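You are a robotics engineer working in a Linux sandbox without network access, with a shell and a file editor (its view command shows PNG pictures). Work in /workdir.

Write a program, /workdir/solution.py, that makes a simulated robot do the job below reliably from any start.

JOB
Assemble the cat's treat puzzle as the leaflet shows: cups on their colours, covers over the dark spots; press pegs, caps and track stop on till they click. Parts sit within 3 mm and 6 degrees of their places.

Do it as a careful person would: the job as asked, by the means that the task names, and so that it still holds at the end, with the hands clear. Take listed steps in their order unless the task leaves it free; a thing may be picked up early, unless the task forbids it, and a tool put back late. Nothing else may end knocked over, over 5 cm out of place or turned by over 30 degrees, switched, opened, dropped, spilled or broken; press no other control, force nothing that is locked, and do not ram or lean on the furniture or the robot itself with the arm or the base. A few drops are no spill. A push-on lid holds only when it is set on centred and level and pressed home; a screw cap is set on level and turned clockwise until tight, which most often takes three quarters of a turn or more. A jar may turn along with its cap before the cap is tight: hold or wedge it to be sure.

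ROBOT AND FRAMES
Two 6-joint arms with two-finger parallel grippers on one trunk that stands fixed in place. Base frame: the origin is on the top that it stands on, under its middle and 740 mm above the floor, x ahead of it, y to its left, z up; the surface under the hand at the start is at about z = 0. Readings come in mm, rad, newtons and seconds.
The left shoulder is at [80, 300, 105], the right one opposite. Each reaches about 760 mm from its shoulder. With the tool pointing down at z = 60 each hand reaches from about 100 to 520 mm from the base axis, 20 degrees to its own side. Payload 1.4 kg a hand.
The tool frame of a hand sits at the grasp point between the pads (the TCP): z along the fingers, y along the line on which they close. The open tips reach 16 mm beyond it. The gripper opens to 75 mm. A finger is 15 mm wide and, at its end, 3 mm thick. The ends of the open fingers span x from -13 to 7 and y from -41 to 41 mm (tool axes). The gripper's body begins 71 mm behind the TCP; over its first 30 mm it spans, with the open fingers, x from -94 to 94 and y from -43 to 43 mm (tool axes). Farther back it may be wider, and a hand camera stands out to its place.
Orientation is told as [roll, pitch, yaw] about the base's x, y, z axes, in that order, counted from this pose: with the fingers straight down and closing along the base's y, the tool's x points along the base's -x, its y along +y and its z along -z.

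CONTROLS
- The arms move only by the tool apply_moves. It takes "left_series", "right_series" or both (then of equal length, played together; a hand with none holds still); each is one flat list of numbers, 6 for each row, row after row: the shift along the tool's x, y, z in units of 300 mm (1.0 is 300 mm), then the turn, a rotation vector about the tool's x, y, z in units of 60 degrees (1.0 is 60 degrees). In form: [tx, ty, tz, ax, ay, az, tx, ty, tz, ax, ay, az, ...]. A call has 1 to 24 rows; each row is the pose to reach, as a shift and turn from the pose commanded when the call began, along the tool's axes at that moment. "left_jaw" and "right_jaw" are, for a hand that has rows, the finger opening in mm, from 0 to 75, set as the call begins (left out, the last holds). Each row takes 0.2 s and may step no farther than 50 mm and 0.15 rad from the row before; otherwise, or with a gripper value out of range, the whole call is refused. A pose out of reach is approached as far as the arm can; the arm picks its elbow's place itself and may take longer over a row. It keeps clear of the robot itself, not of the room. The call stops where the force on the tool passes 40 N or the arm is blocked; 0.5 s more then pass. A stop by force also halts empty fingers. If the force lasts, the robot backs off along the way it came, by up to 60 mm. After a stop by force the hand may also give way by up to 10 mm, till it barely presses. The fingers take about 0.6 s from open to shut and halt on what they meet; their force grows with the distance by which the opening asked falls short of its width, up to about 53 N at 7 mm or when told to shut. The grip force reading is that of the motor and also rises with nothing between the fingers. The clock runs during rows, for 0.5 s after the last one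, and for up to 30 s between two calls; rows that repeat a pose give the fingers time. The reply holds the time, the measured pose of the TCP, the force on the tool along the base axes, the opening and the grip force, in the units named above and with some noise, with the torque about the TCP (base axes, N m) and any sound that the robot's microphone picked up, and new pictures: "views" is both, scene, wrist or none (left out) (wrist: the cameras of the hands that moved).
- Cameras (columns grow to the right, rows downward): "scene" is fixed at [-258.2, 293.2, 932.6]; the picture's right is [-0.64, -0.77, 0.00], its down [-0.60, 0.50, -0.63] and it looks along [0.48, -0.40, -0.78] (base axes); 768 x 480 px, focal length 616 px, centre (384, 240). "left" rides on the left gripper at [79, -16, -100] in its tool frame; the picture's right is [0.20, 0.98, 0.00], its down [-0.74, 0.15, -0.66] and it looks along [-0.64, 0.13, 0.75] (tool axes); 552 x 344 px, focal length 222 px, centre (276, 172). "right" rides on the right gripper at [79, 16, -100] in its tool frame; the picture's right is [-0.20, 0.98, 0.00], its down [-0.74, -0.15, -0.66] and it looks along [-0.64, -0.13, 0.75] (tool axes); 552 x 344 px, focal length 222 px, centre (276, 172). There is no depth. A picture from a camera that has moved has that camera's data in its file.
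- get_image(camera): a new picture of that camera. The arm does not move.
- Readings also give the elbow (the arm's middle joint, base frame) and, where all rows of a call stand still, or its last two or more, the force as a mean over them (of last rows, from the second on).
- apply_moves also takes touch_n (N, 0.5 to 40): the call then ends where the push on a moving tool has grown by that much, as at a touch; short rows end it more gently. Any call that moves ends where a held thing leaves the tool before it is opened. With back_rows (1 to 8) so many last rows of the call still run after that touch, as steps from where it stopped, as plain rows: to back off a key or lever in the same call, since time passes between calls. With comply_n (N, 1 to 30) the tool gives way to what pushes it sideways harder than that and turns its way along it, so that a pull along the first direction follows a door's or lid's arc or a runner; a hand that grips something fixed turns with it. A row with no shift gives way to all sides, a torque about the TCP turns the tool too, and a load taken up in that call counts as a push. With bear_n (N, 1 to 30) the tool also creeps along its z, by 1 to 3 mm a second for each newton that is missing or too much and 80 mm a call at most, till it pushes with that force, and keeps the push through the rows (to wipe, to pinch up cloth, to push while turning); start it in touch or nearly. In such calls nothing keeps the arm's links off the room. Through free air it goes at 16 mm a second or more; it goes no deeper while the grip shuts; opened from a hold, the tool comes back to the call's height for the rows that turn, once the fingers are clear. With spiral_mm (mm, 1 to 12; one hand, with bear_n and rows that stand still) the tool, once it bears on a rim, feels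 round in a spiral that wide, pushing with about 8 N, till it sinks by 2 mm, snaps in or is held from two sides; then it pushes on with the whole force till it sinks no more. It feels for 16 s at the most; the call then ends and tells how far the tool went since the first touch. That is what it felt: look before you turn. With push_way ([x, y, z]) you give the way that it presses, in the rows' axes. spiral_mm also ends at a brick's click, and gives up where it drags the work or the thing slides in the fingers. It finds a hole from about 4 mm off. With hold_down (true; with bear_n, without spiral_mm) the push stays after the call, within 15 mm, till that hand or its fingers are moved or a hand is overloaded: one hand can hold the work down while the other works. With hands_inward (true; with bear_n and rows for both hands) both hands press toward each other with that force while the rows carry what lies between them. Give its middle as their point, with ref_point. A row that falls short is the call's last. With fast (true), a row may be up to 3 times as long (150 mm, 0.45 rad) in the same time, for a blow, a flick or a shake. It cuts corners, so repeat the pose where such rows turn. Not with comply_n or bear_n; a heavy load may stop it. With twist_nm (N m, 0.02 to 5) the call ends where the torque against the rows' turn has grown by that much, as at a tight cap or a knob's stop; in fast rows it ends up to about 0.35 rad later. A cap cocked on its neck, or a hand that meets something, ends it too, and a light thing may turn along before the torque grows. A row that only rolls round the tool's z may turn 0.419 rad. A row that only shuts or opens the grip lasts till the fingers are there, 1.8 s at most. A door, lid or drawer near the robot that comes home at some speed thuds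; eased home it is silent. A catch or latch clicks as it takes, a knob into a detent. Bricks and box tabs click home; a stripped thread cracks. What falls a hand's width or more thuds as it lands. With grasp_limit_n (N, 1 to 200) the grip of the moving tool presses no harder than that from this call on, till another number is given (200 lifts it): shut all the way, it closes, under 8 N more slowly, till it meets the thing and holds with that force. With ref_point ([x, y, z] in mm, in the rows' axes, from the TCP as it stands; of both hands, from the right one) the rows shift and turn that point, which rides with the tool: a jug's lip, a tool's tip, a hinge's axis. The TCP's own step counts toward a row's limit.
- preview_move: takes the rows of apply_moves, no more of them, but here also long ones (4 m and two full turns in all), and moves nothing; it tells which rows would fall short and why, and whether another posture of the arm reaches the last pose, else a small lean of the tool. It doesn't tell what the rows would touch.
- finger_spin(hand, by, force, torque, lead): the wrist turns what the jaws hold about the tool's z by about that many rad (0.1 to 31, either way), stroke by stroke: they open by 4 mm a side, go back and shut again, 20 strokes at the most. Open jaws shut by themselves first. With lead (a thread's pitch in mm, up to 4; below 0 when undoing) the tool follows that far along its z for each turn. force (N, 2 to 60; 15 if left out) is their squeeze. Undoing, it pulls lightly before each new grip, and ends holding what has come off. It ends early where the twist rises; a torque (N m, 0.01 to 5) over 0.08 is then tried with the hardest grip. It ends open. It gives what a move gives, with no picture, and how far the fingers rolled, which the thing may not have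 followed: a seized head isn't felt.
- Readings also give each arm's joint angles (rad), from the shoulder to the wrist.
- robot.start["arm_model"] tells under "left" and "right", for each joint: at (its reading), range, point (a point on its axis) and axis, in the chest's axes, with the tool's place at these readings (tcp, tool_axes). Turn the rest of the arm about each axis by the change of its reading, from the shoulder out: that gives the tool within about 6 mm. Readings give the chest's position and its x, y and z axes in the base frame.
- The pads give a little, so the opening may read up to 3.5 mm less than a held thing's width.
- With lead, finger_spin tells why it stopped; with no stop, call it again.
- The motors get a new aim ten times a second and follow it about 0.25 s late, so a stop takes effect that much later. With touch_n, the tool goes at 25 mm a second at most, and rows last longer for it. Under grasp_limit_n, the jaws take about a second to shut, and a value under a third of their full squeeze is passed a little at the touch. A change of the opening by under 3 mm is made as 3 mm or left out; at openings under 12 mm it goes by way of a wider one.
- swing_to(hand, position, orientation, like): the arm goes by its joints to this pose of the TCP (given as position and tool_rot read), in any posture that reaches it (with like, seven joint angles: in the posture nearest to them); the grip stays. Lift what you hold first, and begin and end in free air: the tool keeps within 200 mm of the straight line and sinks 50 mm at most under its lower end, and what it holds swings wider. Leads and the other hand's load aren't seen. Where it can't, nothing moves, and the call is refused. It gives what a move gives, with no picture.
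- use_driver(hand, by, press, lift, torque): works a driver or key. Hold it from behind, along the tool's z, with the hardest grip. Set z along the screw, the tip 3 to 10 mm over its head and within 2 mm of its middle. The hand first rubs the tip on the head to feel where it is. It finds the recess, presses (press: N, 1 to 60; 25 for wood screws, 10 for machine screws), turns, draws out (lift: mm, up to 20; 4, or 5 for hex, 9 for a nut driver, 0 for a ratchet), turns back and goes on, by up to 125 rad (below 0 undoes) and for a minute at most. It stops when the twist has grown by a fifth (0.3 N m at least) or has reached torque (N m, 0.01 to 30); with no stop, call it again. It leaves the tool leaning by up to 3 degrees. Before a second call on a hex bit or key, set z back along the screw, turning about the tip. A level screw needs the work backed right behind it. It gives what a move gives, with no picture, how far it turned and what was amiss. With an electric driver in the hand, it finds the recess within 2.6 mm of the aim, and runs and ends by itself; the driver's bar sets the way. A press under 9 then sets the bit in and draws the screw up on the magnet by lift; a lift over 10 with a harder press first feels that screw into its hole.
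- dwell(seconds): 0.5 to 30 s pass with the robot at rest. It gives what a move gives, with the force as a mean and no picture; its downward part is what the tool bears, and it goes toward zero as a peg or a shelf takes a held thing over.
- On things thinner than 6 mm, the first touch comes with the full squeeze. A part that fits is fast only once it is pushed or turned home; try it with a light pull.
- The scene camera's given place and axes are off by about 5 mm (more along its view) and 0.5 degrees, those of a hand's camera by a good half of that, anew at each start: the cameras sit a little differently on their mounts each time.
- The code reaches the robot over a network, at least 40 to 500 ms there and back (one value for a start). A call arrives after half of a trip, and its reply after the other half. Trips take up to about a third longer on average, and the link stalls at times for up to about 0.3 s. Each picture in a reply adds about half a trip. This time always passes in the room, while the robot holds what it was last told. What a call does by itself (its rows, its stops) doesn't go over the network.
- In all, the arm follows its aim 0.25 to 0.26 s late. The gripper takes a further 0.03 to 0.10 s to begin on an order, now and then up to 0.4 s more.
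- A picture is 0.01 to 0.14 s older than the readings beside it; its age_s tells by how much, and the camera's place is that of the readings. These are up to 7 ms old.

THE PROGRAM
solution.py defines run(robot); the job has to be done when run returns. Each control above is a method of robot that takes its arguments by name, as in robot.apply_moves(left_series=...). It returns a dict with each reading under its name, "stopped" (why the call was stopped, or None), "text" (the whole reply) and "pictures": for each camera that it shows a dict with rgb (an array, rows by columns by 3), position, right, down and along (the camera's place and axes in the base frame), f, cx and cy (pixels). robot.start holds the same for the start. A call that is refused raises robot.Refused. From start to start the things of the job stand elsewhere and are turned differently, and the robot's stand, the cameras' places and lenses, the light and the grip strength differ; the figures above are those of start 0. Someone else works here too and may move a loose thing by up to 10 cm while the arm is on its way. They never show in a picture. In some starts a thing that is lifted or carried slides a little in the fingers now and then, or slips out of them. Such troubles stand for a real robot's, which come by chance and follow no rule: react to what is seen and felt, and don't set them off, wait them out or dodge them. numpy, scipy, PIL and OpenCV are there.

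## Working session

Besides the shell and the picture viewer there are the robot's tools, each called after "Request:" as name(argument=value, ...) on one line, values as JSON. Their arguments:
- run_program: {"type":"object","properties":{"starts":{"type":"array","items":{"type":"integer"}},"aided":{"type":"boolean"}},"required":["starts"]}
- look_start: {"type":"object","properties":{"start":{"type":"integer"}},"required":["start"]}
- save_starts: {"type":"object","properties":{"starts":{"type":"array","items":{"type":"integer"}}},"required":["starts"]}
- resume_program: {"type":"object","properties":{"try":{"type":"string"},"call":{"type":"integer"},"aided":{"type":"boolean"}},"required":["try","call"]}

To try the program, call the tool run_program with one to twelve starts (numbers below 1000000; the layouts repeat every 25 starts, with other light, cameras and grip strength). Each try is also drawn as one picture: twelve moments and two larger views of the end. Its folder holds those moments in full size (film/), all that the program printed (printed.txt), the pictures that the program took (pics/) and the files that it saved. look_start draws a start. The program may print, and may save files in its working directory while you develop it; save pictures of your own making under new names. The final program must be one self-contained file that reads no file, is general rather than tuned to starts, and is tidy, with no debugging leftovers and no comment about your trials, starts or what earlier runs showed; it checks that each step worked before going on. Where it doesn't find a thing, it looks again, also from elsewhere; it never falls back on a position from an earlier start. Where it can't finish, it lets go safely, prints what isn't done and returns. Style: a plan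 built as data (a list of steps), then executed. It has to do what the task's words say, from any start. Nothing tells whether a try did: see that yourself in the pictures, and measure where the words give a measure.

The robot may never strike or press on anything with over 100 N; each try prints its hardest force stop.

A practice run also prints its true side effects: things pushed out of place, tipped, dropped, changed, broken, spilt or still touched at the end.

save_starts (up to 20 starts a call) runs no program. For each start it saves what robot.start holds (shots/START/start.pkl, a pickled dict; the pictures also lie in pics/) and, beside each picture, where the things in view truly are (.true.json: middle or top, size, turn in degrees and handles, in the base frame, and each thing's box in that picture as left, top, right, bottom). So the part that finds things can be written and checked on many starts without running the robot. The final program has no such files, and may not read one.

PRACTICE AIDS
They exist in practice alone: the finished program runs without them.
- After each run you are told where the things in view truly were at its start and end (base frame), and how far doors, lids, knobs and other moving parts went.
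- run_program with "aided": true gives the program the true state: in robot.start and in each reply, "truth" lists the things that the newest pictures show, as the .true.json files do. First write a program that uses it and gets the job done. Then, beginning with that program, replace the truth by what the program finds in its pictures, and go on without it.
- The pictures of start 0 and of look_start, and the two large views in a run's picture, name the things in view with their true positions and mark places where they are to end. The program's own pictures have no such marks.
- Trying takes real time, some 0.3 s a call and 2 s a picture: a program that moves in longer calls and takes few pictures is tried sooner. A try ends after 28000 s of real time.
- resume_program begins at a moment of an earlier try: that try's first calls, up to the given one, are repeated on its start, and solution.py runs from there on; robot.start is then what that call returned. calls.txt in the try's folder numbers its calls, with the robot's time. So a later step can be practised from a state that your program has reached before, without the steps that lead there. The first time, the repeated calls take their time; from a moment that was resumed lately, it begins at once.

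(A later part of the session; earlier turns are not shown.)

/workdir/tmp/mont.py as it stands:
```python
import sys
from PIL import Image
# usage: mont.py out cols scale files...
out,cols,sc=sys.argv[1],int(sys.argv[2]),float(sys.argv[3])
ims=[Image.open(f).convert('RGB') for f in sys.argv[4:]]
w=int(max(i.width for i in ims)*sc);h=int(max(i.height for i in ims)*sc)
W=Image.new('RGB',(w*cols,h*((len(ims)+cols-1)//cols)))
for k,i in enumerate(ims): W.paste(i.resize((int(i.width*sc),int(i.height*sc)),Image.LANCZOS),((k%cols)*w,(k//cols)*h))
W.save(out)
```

View /workdir/tmp/a.png

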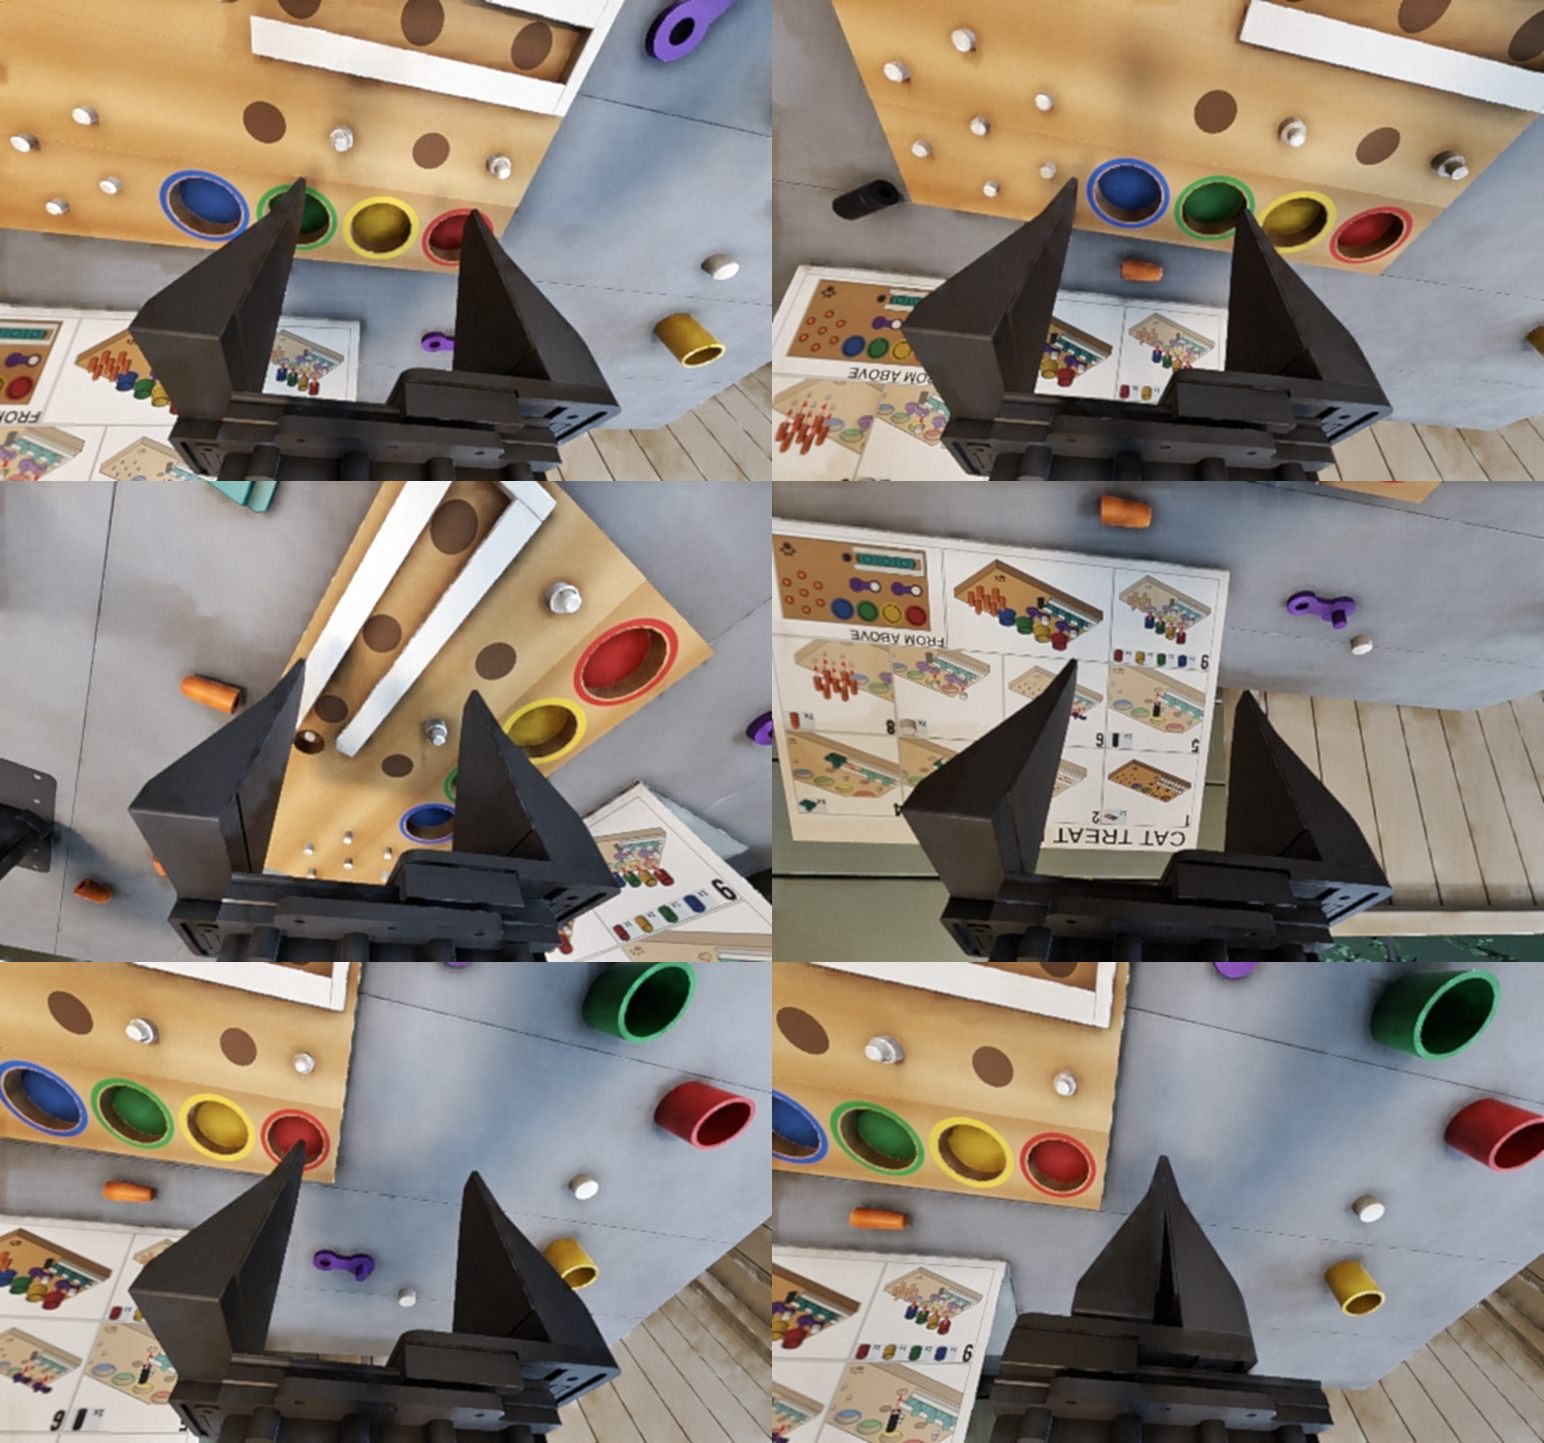

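```bash
cd /workdir && cat > tmp/geo.py <<'EOF'
import pickle,json,numpy as np
np.set_printoptions(precision=2,suppress=True,linewidth=200)
for s in [0,1,5,14]:
  d=pickle.load(open(f'shots/{s}/start.pkl','rb'))
  for h in ['left','right']:
    m=d['arm_model'][h];P=np.array(m['point']);A=np.array(m['axis']);T=np.array(m['tool_axes']);tcp=np.array(m['tcp']);q=np.array(m['at'])
    dvec=np.cross(A[5],A[4]); 
    # wrist centre
    t=np.linalg.lstsq(np.c_[A[5],-A[6]],P[6]-P[5],rcond=None)[0]; W=P[5]+t[0]*A[5]
    print(s,h,'P0',P[0],'l1',np.linalg.norm(P[3]-P[1]).round(2),np.linalg.norm(P[4]-P[3]).round(2),np.linalg.norm(W-P[4]).round(2),'tcp',T@(tcp-W), 'ax0',A[0],d['chest position'])
    c=d['pictures'][h]; 
    print('   cam',T@(c['position']-np.array(d[h+'_position'])),T@c['right'],T@c['along'])
B={'L':np.array([60,300]),'R':np.array([60,-300])}
for s in range(25):
    th={}
    for ss in (s,s+25):
      for c in ['scene','left','right']:
        try:
          for t in json.load(open(f'shots/{ss}/pics/000_{c}.true.json'))['things']: th[(t['name'],tuple(t['centre']))]=t
        except FileNotFoundError: pass
    o=[]
    for t in th.values():
        p=np.array(t['centre'][:2]); r={k:np.linalg.norm(p-b) for k,b in B.items()}
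        k=min(r,key=r.get)
        if t['name']=='puzzle board': o.append(f"B{p.astype(int)}"); continue
        if r[k]>450 or r[k]<170: o.append(f"{t['name'].split()[-1]}{k}{r[k]:.0f}")
    print(s,len(th),' '.join(o))
EOF
python3 tmp/geo.py
```

```text
0 left P0 [ 60.  300.  -40.9] l1 264.0 252.28 74.0 tcp [ 43.94   0.02 166.28] ax0 [ 0.  0. -1.] [-0.0, -0.1, 105.1]
   cam [  78.68  -16.26 -100.14] [0.2  0.98 0.  ] [-0.64  0.13  0.75]
0 right P0 [  60.  -300.   -40.9] l1 264.0 252.27 74.06 tcp [ 43.97  -0.04 166.28] ax0 [0. 0. 1.] [-0.0, -0.1, 105.1]
   cam [  79.04   16.28 -100.18] [-0.2   0.98  0.  ] [-0.64 -0.13  0.75]
1 left P0 [ 60.  300.  -40.9] l1 264.06 252.21 73.97 tcp [ 44.01  -0.02 166.36] ax0 [ 0.  0. -1.] [0.1, -0.0, 105.0]
   cam [ 78.63 -15.98 -99.94] [0.2  0.98 0.  ] [-0.64  0.13  0.75]
1 right P0 [  60.  -300.   -40.9] l1 264.0 252.24 74.04 tcp [ 43.96   0.01 166.26] ax0 [0. 0. 1.] [0.1, -0.0, 105.0]
   cam [  78.95   16.19 -100.13] [-0.2   0.98  0.  ] [-0.64 -0.13  0.75]
5 left P0 [ 60.  300.  -40.9] l1 264.01 252.3 73.97 tcp [ 44.02  -0.07 166.36] ax0 [ 0.  0. -1.] [-0.1, 0.1, 105.1]
   cam [  78.7   -16.44 -100.53] [0.2  0.98 0.  ] [-0.64  0.13  0.75]
5 right P0 [  60.  -300.   -40.9] l1 264.0 252.19 73.99 tcp [ 44.    -0.02 166.32] ax0 [0. 0. 1.] [-0.1, 0.1, 105.1]
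   cam [  78.74   16.35 -100.24] [-0.2   0.98  0.  ] [-0.64 -0.13  0.75]
14 left P0 [ 60.  300.  -40.9] l1 264.01 252.19 74.03 tcp [ 44.02  -0.07 166.31] ax0 [ 0.  0. -1.] [0.1, 0.1, 105.0]
   cam [  78.59  -16.3  -100.12] [0.2  0.98 0.  ] [-0.64  0.13  0.75]
14 right P0 [  60.  -300.   -40.9] l1 264.09 252.24 73.95 tcp [ 44.06   0.02 166.3 ] ax0 [0. 0. 1.] [0.1, 0.1, 105.0]
   cam [ 76.95  15.88 -97.82] [-0.2   0.98  0.  ] [-0.64 -0.13  0.75]
0 17 B[ 325 -200] cupL529 sliderR116 stopR169 pegR495 pegR576
1 16 B[325   0] cupL468 coverL506 coverL164 capL549 pegR148
2 17 B[229 298] cupL551 capL485
3 16 B[311 198] cupL589 cupL487 sliderL468 coverL521 pegR505 pegR483 pegR452
4 16 B[ 325 -150] sliderR457 stopR122
5 19 B[349  -5] sliderR114 sliderR133 coverL537 capL121
6 18 B[ 332 -198] sliderR139 sliderR579 coverL463 pegR451 pegR131 pegR125
7 16 B[237 -55] sliderR469 stopR126 capL147 pegR470
8 16 B[304 277] cupL137 cupL491 cupL456 cupL647 sliderR543 coverL455 capL526 pegL167
9 16 B[285 -73] cupL112 cupL154 sliderR458 sliderR491
10 17 B[ 325 -200] cupL451 cupL168 coverL490 capL484 sliderR100
11 18 B[325 200] cupL140 sliderR533 capL139 pegR164 cupL453
12 17 B[ 337 -207] cupL456 cupR159 sliderR137 stopR469 capL149 capR504 pegR107 pegR471
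13 17 B[ 286 -167] cupL108 sliderR493 coverL457 pegR112
14 16 B[325 100] cupL167 sliderL465 coverL532 coverL102
15 16 B[324 195] cupL556 sliderR501 coverL476 pegR169
16 16 B[ 326 -149] cupR149 sliderR486 coverL508
17 16 B[ 325 -200] sliderR153 coverL133 coverL527 capL486 pegR564 pegR502
18 16 B[ 325 -299] cupR519 sliderR524 coverL468 capL454 pegR542 pegR465
19 16 B[190 -14] cupL150 cupL512 sliderL467
20 16 B[ 322 -295] cupL485 cupR140 sliderR468 sliderR505 stopR609 pegR542
21 16 B[322 307] cupL556 coverL578 capL109 capL457 pegL122
22 16 B[350  44] sliderR130 capL162 pegR455
23 16 B[ 385 -286] cupL516 sliderR539 stopR651 pegR91 pegR504
24 16 B[325   0] sliderR476 pegR153
```

```bash
cd /workdir
python3 -c "
from PIL import Image
im=Image.open('runs/005_start1/pics/013_left.png')
im.crop((110,0,510,290)).resize((1400,1015),Image.BICUBIC).save('tmp/a.png')"
```

```text
(no output)
```

View /workdir/tmp/a.png

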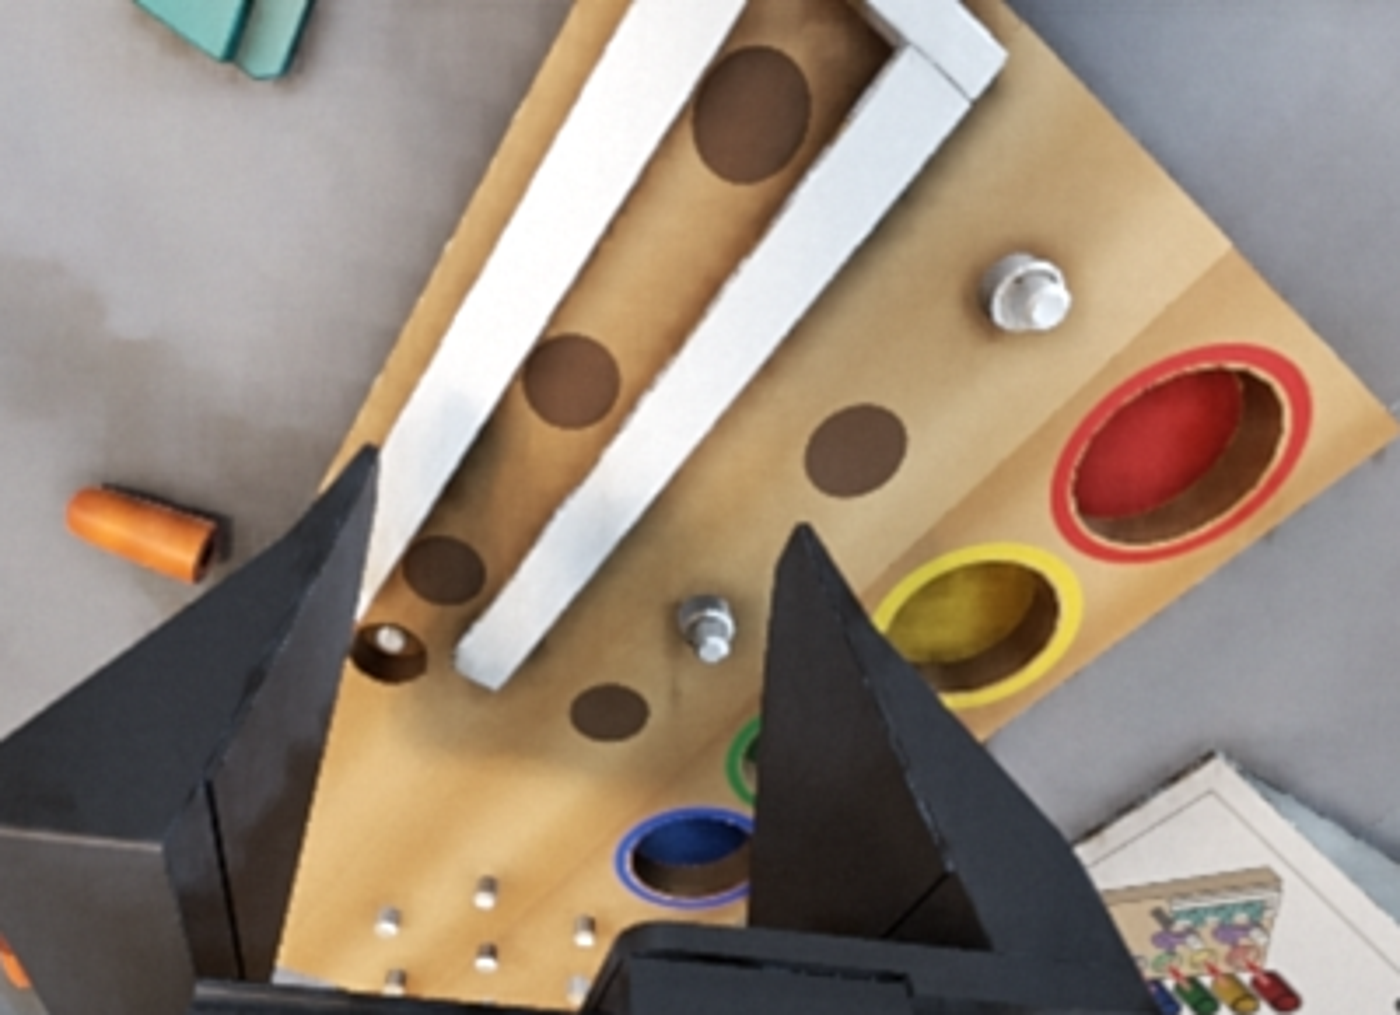

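```bash
mkdir -p /workdir/src /workdir/exp && cd /workdir && cat > src/kin.py <<'EOF'
import numpy as np
from scipy.spatial.transform import Rotation

# ---------------------------------------------------------------- poses and arm kinematics
DOWN = np.diag([-1.0, 1.0, -1.0])
ARM_BASE = {"left": np.array([60.0, 300.0]), "right": np.array([60.0, -300.0])}
UPPER, FORE, FORE_BEND, WRIST = 264.0, 252.24, 0.2402, 74.0
TCP_FROM_WRIST = np.array([44.0, 0.0, 166.3])
JOINT_LOW = np.array([-2.58, -1.535, 0.035, -1.535, -1.535, -2.059])
JOINT_HIGH = np.array([2.58, 2.059, 3.054, 1.535, 1.535, 2.059])
deg = np.radians


def rot(axis, angle):
    """Rotation matrices about a coordinate axis (0, 1 or 2), for one angle or an array of them."""
    angle = np.asarray(angle, float)
    i, j = (axis + 1) % 3, (axis + 2) % 3
    m = np.zeros(angle.shape + (3, 3))
    m[..., axis, axis] = 1
    m[..., i, i] = m[..., j, j] = np.cos(angle)
    m[..., j, i] = np.sin(angle)
    m[..., i, j] = -m[..., j, i]
    return m


def pose(position=(0, 0, 0), rotation=np.eye(3)):
    position, rotation = np.asarray(position, float), np.asarray(rotation, float)
    t = np.zeros(np.broadcast_shapes(position.shape[:-1], rotation.shape[:-2]) + (4, 4))
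    t[..., :3, :3], t[..., :3, 3], t[..., 3, 3] = rotation, position, 1
    return t


def inv(t):
    return np.linalg.inv(t)


def carry(t, points):
    """Points given in the frame t, in the frame that t is given in."""
    return np.asarray(points, float) @ np.swapaxes(t[..., :3, :3], -1, -2) + (t[..., None, :3, 3] if t.ndim > 2 else t[:3, 3])


def twist(v):
    """The pose for a shift v[:3] and a rotation vector v[3:]."""
    return pose(v[:3], Rotation.from_rotvec(v[3:]).as_matrix())


def untwist(t):
    return np.r_[t[:3, 3], Rotation.from_matrix(t[:3, :3]).as_rotvec()]


def shifted(t, shift):
    t = t.copy()
    t[..., :3, 3] += shift
    return t


def unit(v):
    return v / np.maximum(np.linalg.norm(v, axis=-1, keepdims=True), 1e-12)


def wrap(angle):
    return (angle + np.pi) % (2 * np.pi) - np.pi


def tool_axes(yaw, lean=0.0):
    """Fingers down, turned by yaw; a positive lean raises the camera's side."""
    return rot(2, yaw) @ rot(1, lean) @ DOWN


def arm_frames(hand, q):
    """Shoulder, elbow and wrist pitch points, and the tool pose, for joint angles q (..., 6)."""
    q = np.asarray(q, float)
    pitch = q[..., 1] + q[..., 2] + q[..., 3]
    out = np.stack([np.cos(q[..., 0]), np.sin(q[..., 0]), 0 * pitch], -1)
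    up = np.array([0.0, 0.0, 1.0])

    def link(length, angle):
        return length * (np.sin(angle)[..., None] * out + np.cos(angle)[..., None] * up)

    shoulder = np.r_[ARM_BASE[hand], 105.0] + 20 * out
    elbow = shoulder + link(UPPER, q[..., 1])
    knuckle = elbow + link(FORE, q[..., 1] + q[..., 2] - FORE_BEND)
    axes = rot(2, q[..., 0]) @ rot(1, pitch - np.pi) @ rot(0, q[..., 4]) @ DOWN @ rot(2, q[..., 5])
    return shoulder, elbow, knuckle, pose(knuckle + link(WRIST, pitch) + axes @ TCP_FROM_WRIST, axes)


def forward(hand, q):
    return arm_frames(hand, q)[3]


def joints_for(hand, t):
    """Joint angles for tool poses t (..., 4, 4); NaN where the arm is too short."""
    axes = t[..., :3, :3]
    centre = t[..., :3, 3] - axes @ TCP_FROM_WRIST
    d = centre[..., :2] - ARM_BASE[hand]
    turn = np.arctan2(d[..., 1], d[..., 0])
    local = rot(2, -turn) @ axes
    pitch = np.arctan2(local[..., 0, 2], local[..., 2, 2]) % (2 * np.pi)
    side = np.arcsin(np.clip(local[..., 1, 2], -1, 1))
    rest = DOWN @ rot(0, -side) @ rot(1, np.pi - pitch) @ local
    roll = np.arctan2(rest[..., 1, 0], rest[..., 0, 0])
    r = np.hypot(d[..., 0], d[..., 1]) - 20 - WRIST * np.sin(pitch)
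    z = centre[..., 2] - 105 - WRIST * np.cos(pitch)
    c = (r * r + z * z - UPPER ** 2 - FORE ** 2) / (2 * UPPER * FORE)
    bend = np.arccos(np.where(np.abs(c) < 1, c, np.nan))
    lean = np.arctan2(r, z) - np.arctan2(FORE * np.sin(bend), UPPER + FORE * np.cos(bend))
    elbow = bend + FORE_BEND
    return np.stack([turn, lean, elbow, pitch - lean - elbow, side, roll], -1)


def joint_margin(q):
    """How far (rad) the nearest joint is from its end; negative when out of reach."""
    room = np.minimum(q - JOINT_LOW, JOINT_HIGH - q)
    room[..., 2] = np.minimum(room[..., 2], q[..., 2] - FORE_BEND - 0.3)
    return np.nan_to_num(room.min(-1), nan=-1.0)
EOF
cat > exp/base.py <<'EOF'
import sys; sys.path.insert(0,'/workdir/src')
from kin import *
import pickle,time
np.set_printoptions(precision=2,suppress=True,linewidth=200)
def read_pose(o,h): return pose(o[h+'_position'],Rotation.from_euler('xyz',o[h+'_tool_rot']).as_matrix()@DOWN)
def cam_pose(p): return pose(p['position'],Rotation.from_matrix(np.c_[p['right'],p['down'],p['along']]).as_matrix())
class X:
    def __init__(s,robot):
        s.r=robot; s.o=robot.start; s.cmd={}; s.log=[]; s.truth=robot.start.get('truth')
        for h in ('left','right'): s.cmd[h]=read_pose(s.o,h)
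    def T(s,h): return read_pose(s.o,h)
    def rec(s,tag,o,h=None):
        if 'clock' in o: s.o=o
        if o.get('truth'): s.truth=o['truth']
        s.log.append(dict(tag=tag,o=o,h=h,cmd={k:v.copy() for k,v in s.cmd.items()},last={k:v for k,v in s.o.items() if k not in('pictures','text','truth')})); return o
    def swing(s,h,T,tag='swing'):
        try: o=s.r.swing_to(hand=h,position=T[:3,3].tolist(),orientation=Rotation.from_matrix(T[:3,:3]@DOWN).as_euler('xyz').tolist())
        except s.r.Refused as e: print('refused',tag,T[:3,3],e); return None
        s.cmd[h]=T; return s.rec(tag,o,h)
    def rows(s,h,Ts,tag='mv',jaw=None,**k):
        o=None
        for i in range(0,len(Ts),24):
            c=inv(s.cmd[h]); ser=[]
            for T in Ts[i:i+24]: ser+= (untwist(c@T)/np.r_[[300]*3,[np.pi/3]*3]).tolist()
            kw={h+'_series':ser}; kw.update(k)
            if jaw is not None: kw[h+'_jaw']=jaw
            if i+24<len(Ts): kw.pop('views',None)
            o=s.r.apply_moves(**kw); s.cmd[h]=Ts[i:i+24][-1]; s.rec(tag,o,h)
            if o['stopped']: print('stopped',tag,o['stopped']); break
        return o
    def line(s,h,T,step=30,hold=0,**k):
        A=s.cmd[h]; v=untwist(inv(A)@T); n=int(max(1,np.ceil(np.linalg.norm(v[:3])/step),np.ceil(np.linalg.norm(v[3:])/0.12)))
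        return s.rows(h,[A@twist(v*(i+1)/n) for i in range(n)]+[T]*hold,**k)
    def joint(s,h,T,hold=0,**k):
        a=joints_for(h,s.cmd[h]); b=joints_for(h,T)
        for n in range(1,80):
            Ts=forward(h,a+(b-a)*np.linspace(0,1,n+1)[:,None])
            d=np.array([untwist(inv(Ts[i])@Ts[i+1]) for i in range(n)])
            if np.linalg.norm(d[:,:3],axis=1).max()<45 and np.linalg.norm(d[:,3:],axis=1).max()<0.14: break
        return s.rows(h,list(Ts[1:])+[T]*hold,**k)
    def hop(s,h,T,z=110,**k):
        def up(T):
            for zz in np.arange(max(z,T[2,3]),T[2,3]-1,-5):
                U=T.copy();U[2,3]=zz
                if joint_margin(joints_for(h,U))>0.02: return U
            return T
        s.line(h,up(s.cmd[h])); s.joint(h,up(T)); return s.line(h,T,**k)
    def pic(s,c,tag='pic'): return s.rec(tag,s.r.get_image(camera=c),c)
    def find(s,name): return [t for t in s.r.start['truth'] if name in t['name']]
    def save(s): pickle.dump(s.log,open('log.pkl','wb'))
EOF
python3 -c "
import sys; sys.path.insert(0,'exp')
from base import *
L=pickle.load(open('runs/005_start1/log.pkl','rb'))
np.set_printoptions(precision=3)
for tag,o,k in L:
    if 'clock' in o:
        for h in ['left','right'][:1+(tag=='start')]:
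            T=read_pose(o,h); q=joints_for(h,T); print(q,o[h+'_joint angles'],np.abs(forward(h,q)-T).max()<1e-6)
"
cat > solution.py <<'EOF'
import sys; sys.path.insert(0,'/workdir/exp')
from base import *
def run(robot):
    x=X(robot)
    for h in ('left','right'): x.swing(h,shifted(pose(x.T(h)[:3,3],DOWN),[-30,0,20]))
    def view(h,P,yaw,lean,off,tag):
        # P is seen at the tool point off
        R=tool_axes(yaw,lean); T=pose(np.array(P)-R@np.array(off,float),R)
        if joint_margin(joints_for(h,T))<0.03: print('no',tag,yaw,lean); return
        x.hop(h,T,tag=tag,hold=1,views='wrist')
    # board
    for P,yaw,lean,d in [((300,-130,25),0.5,0,110),((330,-200,25),0.3,0,100),((330,-300,25),0,0,90),((330,-200,25),1.5,0,110),((330,-200,25),-1.2,0,110),
        ((370,-330,25),0,-0.4,45),((370,-330,25),1.2,0,45),((370,-330,25),-1.2,0,45),((270,-200,25),1.57,-0.3,50),((270,-200,25),1.57,0,45),((270,-120,25),1.57,0,50),((330,-120,25),0.5,-0.2,50),((390,-150,25),0.4,-0.2,50),((270,-150,25),0,0,50),((270,-210,25),1.57,-0.6,45)]:
        view('right',P,yaw,lean,(10,0,d),'board')
    for name,h,k,z in [('slider','right',0,0),('peg','right',0,0),('stop','right',0,0),('cover','left',1,0),('cap','left',1,0),('green','left',0,0)]:
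        t=x.find(name)[k]; P=np.array(t['centre']); d=P[:2]-ARM_BASE[h]; az=np.arctan2(d[1],d[0]); print(t)
        for yaw,lean in [(-1.3,0),(0,0),(1.3,0),(0.6,-0.5),(-0.6,-0.5)]:
            view(h,P,az+yaw,lean,(25,0,38+t['size'][2]*0.3) if lean==0 else (0,0,60),name)
    x.hop('left',pose((300,250,100),DOWN)); x.hop('right',pose((250,-550,100),tool_axes(-0.8)))
    for j in (75,60,45,30,15,0):
        for h in ('left','right'): x.line(h,x.cmd[h],jaw=j,hold=3,tag='jaw',views='wrist')
    x.save()
EOF
```

```text
[-0.008  0.441  1.373  1.342 -0.007 -0.011] [0.009, 0.442, 0.0, 1.374, 1.34, 1.564, 0.012] True
[0.008 0.457 1.277 1.449 0.008 0.012] [0.009, 0.456, 0.0, 1.279, 1.447, 1.564, 0.012] True
[-0.014  0.256  1.396  1.475 -0.002 -0.014] [0.014, 0.257, 0.0, 1.396, 1.477, 1.569, 0.014] True
[-0.013  0.257  1.397  1.478 -0.003 -0.013] [0.014, 0.257, 0.0, 1.4, 1.477, 1.567, 0.012] True
[-0.446  0.289  1.416  1.425 -0.008 -0.442] [0.445, 0.29, 0.0, 1.415, 1.424, 1.562, 0.442] True
[-0.649  0.476  1.287  1.382 -0.01  -0.647] [0.649, 0.476, 0.0, 1.286, 1.382, 1.56, 0.646] True
[-0.793  0.737  0.867  1.435 -0.011 -0.785] [0.792, 0.737, 0.0, 0.867, 1.435, 1.56, 0.785] True
[-0.912  0.335  1.569  1.241 -0.004  0.277] [0.911, 0.335, 0.0, 1.569, 1.241, 1.566, -0.276] True
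[-0.783  0.566  0.828  1.288  0.4   -0.677] [0.784, 0.564, 0.0, 0.833, 1.286, 1.974, 0.679] True
[-0.312  0.24   1.418  1.479  0.007 -0.314] [0.312, 0.241, 0.0, 1.417, 1.48, 1.578, 0.314] True
[-0.31   0.232  1.551  1.372  0.005 -0.312] [0.311, 0.232, 0.0, 1.552, 1.372, 1.576, 0.312] True
```

Request:
run_program(starts=[0], aided=true)

```text
start 0: the program ran to its end; ended at 267 s after 144 calls; force stops 0; side effects: none; picture: runs/006_start0/film.png
truly, at the start (base frame, mm): puzzle board middle [325.0, -200.0, 23.0], turned -90.0 degrees; red treat cup middle [58.0, 75.0, 22.0], turned 88.0 degrees; yellow treat cup middle [503.0, 11.0, 22.0], turned -72.0 degrees; green treat cup middle [233.0, 141.0, 22.0], turned 90.0 degrees; blue treat cup middle [144.0, -18.0, 22.0], turned 26.0 degrees; teal slider middle [238.0, -711.0, 16.0], turned 152.0 degrees; teal slider middle [170.0, -337.0, 16.0], turned 128.0 degrees; teal slider middle [63.0, -487.0, 16.0], turned 159.0 degrees; swivel cover middle [443.0, 115.0, 13.0], turned -150.0 degrees; swivel cover middle [328.0, 57.0, 13.0], turned -36.0 degrees; track stop middle [172.0, -427.0, 10.0], turned -31.0 degrees; pivot cap middle [413.0, 192.0, 9.0], turned -30.0 degrees; pivot cap middle [286.0, 191.0, 9.0], turned -172.0 degrees; orange peg middle [485.0, -554.0, 8.0], turned 124.0 degrees; orange peg middle [506.0, -664.0, 8.0], turned -130.0 degrees; orange peg middle [477.0, -392.0, 8.0], turned 68.0 degrees
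truly, at the end (base frame, mm): puzzle board middle [325.0, -200.0, 23.0], turned -90.0 degrees; red treat cup middle [58.0, 75.0, 22.0], turned 88.0 degrees; yellow treat cup middle [503.0, 11.0, 22.0], turned -72.0 degrees; green treat cup middle [233.0, 141.0, 22.0], turned 90.0 degrees; blue treat cup middle [144.0, -18.0, 22.0], turned 26.0 degrees; teal slider middle [170.0, -337.0, 16.0], turned 128.0 degrees; teal slider middle [63.0, -487.0, 16.0], turned 159.0 degrees; swivel cover middle [443.0, 115.0, 13.0], turned -150.0 degrees; swivel cover middle [328.0, 57.0, 13.0], turned -36.0 degrees; pivot cap middle [413.0, 192.0, 9.0], turned -30.0 degrees; pivot cap middle [286.0, 191.0, 9.0], turned -172.0 degrees; orange peg middle [485.0, -554.0, 8.0], turned 124.0 degrees; orange peg middle [506.0, -664.0, 8.0], turned -130.0 degrees; orange peg middle [477.0, -392.0, 8.0], turned 68.0 degrees; orange peg middle [321.0, -471.0, 8.0], turned 57.0 degrees; orange peg middle [427.0, -605.0, 8.0], turned -50.0 degrees
{'name': 'teal slider', 'centre': [238.0, -711.0, 16.0], 'size': [44.0, 40.0, 32.0], 'yaw': 152.0, 'tilt': 0, 'foot_top_z': [0.0, 32.0]}
no slider -1.162093359900652 0
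{'name': 'orange peg', 'centre': [485.0, -554.0, 8.0], 'size': [18.0, 18.0, 37.0], 'yaw': 124.0, 'tilt': 94, 'foot_top_z': [-2.0, 19.0]}
no peg -1.8386876003741968 0
no peg -0.5386876003741968 0
no peg 0.7613123996258032 0
{'name': 'track stop', 'centre': [172.0, -427.0, 10.0], 'size': [20.0, 20.0, 42.0], 'yaw': -31.0, 'tilt': 90, 'foot_top_z': [0.0, 20.0]}
{'name': 'swivel cover', 'centre': [328.0, 57.0, 13.0], 'size': [76.0, 34.0, 26.0], 'yaw': -36.0, 'tilt': 0, 'foot_top_z': [0.0, 26.0]}
{'name': 'pivot cap', 'centre': [286.0, 191.0, 9.0], 'size': [22.0, 22.0, 18.0], 'yaw': -172.0, 'tilt': 0, 'foot_top_z': [0.0, 18.0]}
{'name': 'green treat cup', 'centre': [233.0, 141.0, 22.0], 'size': [44.0, 44.0, 44.0], 'yaw': 90.0, 'tilt': 0, 'foot_top_z': [0.0, 44.0]}
```

```bash
cd /workdir && cat > tmp/show.py <<'EOF'
import sys; sys.path.insert(0,'/workdir/exp')
from base import *
from PIL import Image, ImageDraw
def pics(run,tags=None):
    L=pickle.load(open(f'/workdir/runs/{run}/log.pkl','rb'))
    out=[]
    for i,e in enumerate(L):
        for c,p in e['o'].get('pictures',{}).items():
            if tags is None or e['tag'] in tags: out.append((i,e,c,p))
    return out
def mont(ims,cols,sc=1,out='/workdir/tmp/a.png',labels=None):
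    ims=[Image.fromarray(np.ascontiguousarray(i)) for i in ims]
    w=int(max(i.width for i in ims)*sc);h=int(max(i.height for i in ims)*sc)
    W=Image.new('RGB',(w*cols,h*((len(ims)+cols-1)//cols))); D=ImageDraw.Draw(W)
    for k,i in enumerate(ims):
        W.paste(i.resize((int(i.width*sc),int(i.height*sc)),Image.BICUBIC),((k%cols)*w,(k//cols)*h))
        if labels is not None: D.text(((k%cols)*w+3,(k//cols)*h+3),str(labels[k]),fill=(255,0,255))
    W.save(out)
EOF
cd tmp && python3 -c "
from show import *
P=pics('006_start0',['slider','peg','stop','cover','cap','green'])
mont([p['rgb'][20:170,195:365] for i,e,c,p in P],7,1.35,labels=[i for i,_,_,_ in P])
"
```

```text
(no output)
```

View /workdir/tmp/a.png

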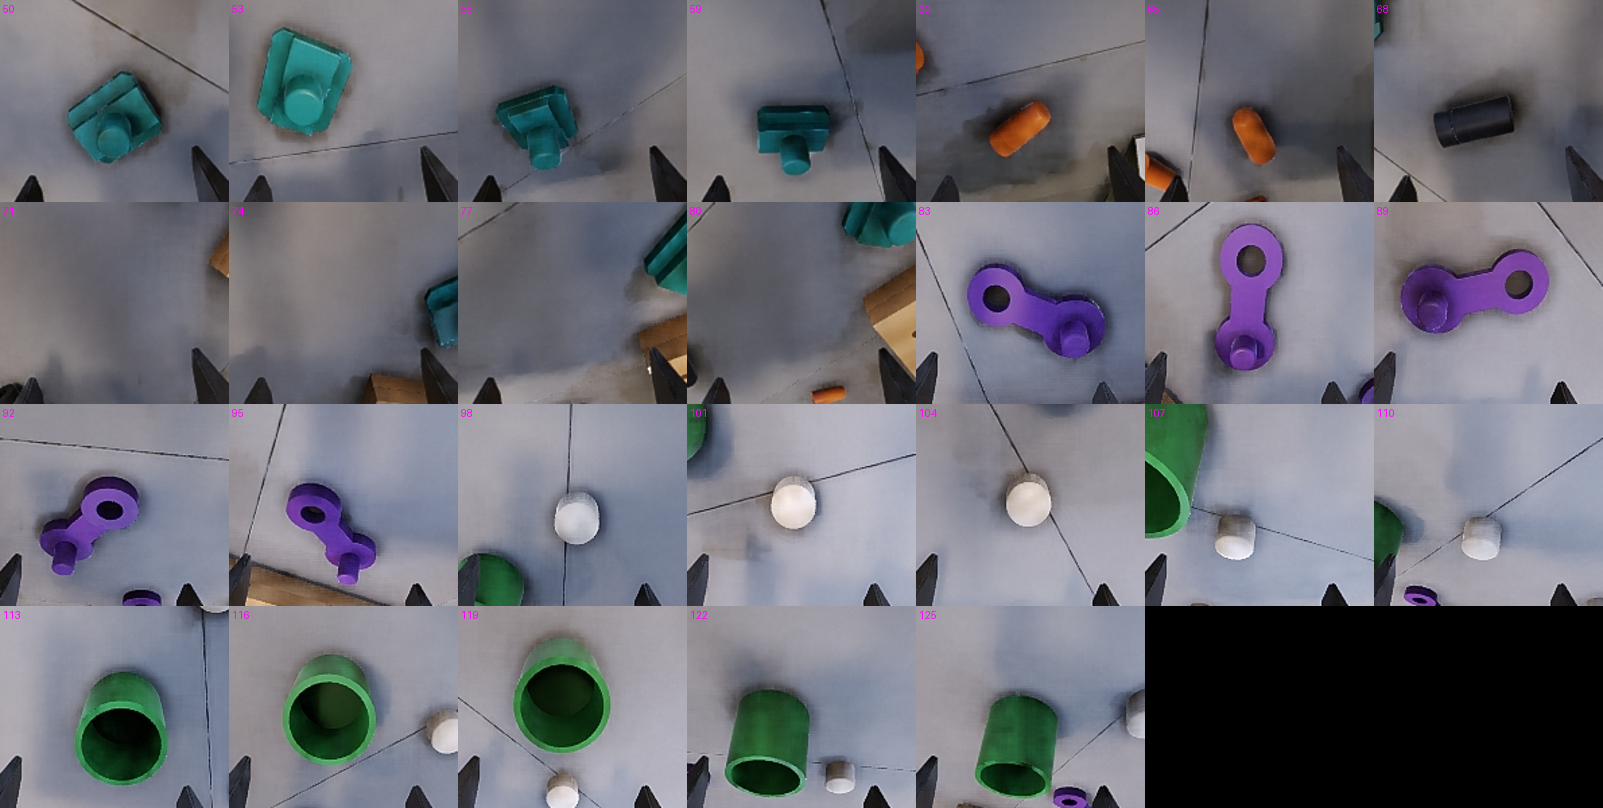

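```bash
cd /workdir/tmp && python3 -c "
from show import *
P={i:p for i,e,c,p in pics('006_start0')}
def cr(i,x,y,r=45): return P[i]['rgb'][y-r:y+r,x-r:x+r]
mont([cr(53,250,82),cr(59,275,118),cr(56,255,112),cr(62,272,115),cr(68,270,110),cr(92,262,110),cr(89,268,88,60)[15:105,:90],cr(107,252,118)],4,4.2)
"
```

```text
(no output)
```

View /workdir/tmp/a.png

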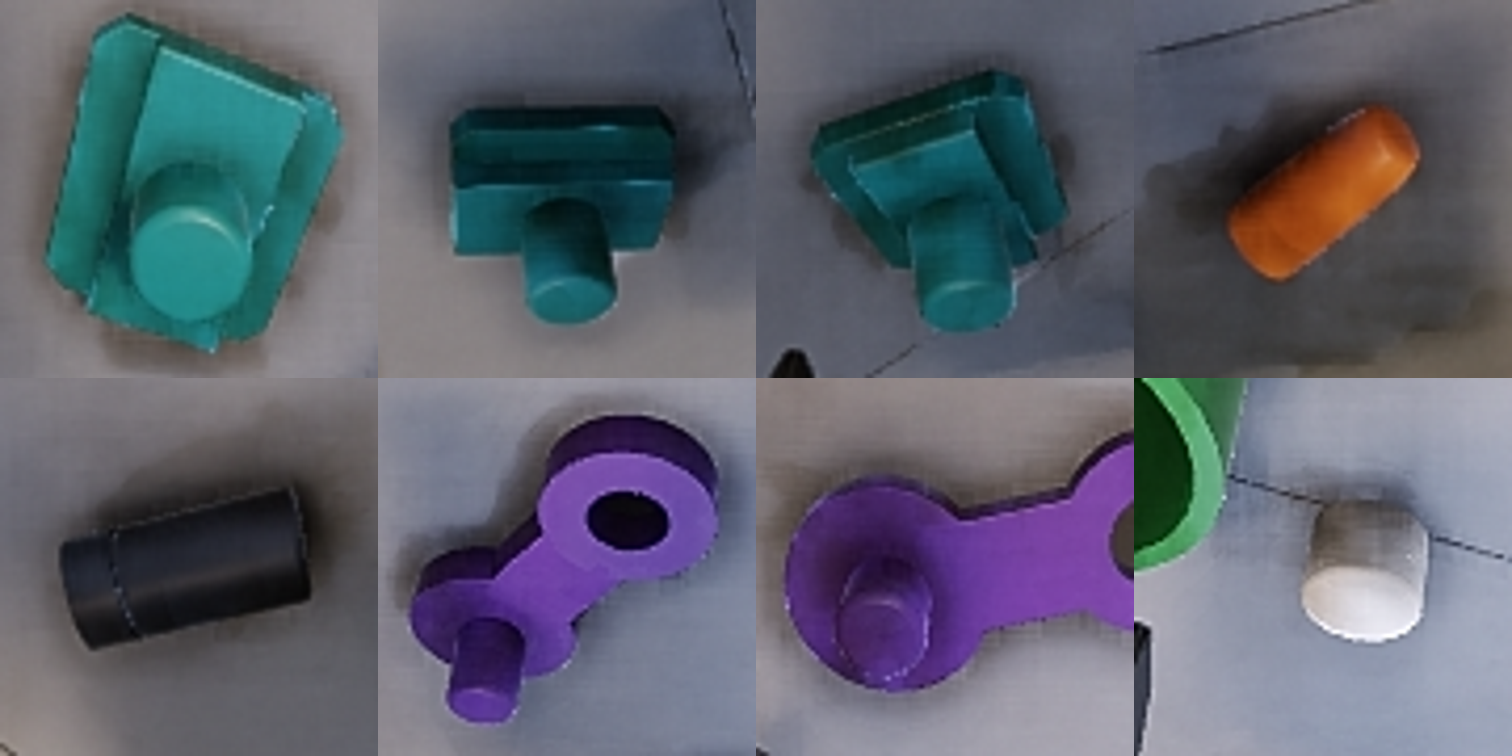

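```bash
cd /workdir/tmp && python3 -c "
import cv2,numpy as np
np.set_printoptions(precision=1,suppress=True)
H=cv2.getPerspectiveTransform(np.float32([(380,960),(947,625),(1217,838),(640,1245)]),np.float32([(-180,100),(180,100),(180,-100),(-180,-100)]))
F=dict(red=(480,970),yel=(583,908),grn=(681,847),blu=(777,788),s1=(630,1011),s2=(796,904),t1=(651,1139),t2=(755,1070),t3=(857,1003),hole=(911,968),post1=(551,1058),post2=(724,950),paw=(1132,843),
 p1=(896,697),p2=(975,688),p3=(869,753),p4=(950,745),p5=(1031,732),p6=(923,800),p7=(1007,790))
for k,p in F.items(): print(k,cv2.perspectiveTransform(np.float32([[p]]),H)[0,0],end='; ')
from show import *
P=pics('006_start0',['board'])
B=pose((325,-200,24),rot(2,-np.pi/2))
ims=[]
for i,e,c,p in P[:4]:
    C=inv(cam_pose(p))@B; K=np.array([[p['f'],0,p['cx']],[0,p['f'],p['cy']],[0,0,1]])
    Hh=K@C[:3][:,[0,1,3]]@np.array([[.5,0,-200],[0,-.5,120],[0,0,1]])
    im=cv2.warpPerspective(p['rgb'],Hh,(800,480),flags=cv2.WARP_INVERSE_MAP|cv2.INTER_CUBIC); cv2.rectangle(im,(40,40),(760,440),(255,0,255)); ims.append(im)
mont(ims,2,0.9)
"
```

```text
red [-147.8   65.3]; yel [-88.8  65. ]; grn [-29.   65.7]; blu [32.4 66.1]; s1 [-108.7    1.5]; s2 [-8.9  1.7]; t1 [-144.   -60.5]; t2 [-85.6 -61.2]; t3 [-25.4 -62.3]; hole [  7.7 -63. ]; post1 [-151.9    3.2]; post2 [-53.1   1.8]; paw [144.7 -75. ]; p1 [121.9  76.3]; p2 [158.7  54.8]; p3 [84.3 54.8]; p4 [120.3  32.5]; p5 [159.2  12.5]; p6 [83.8 12.9]; p7 [121.3  -9.2]; 
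```

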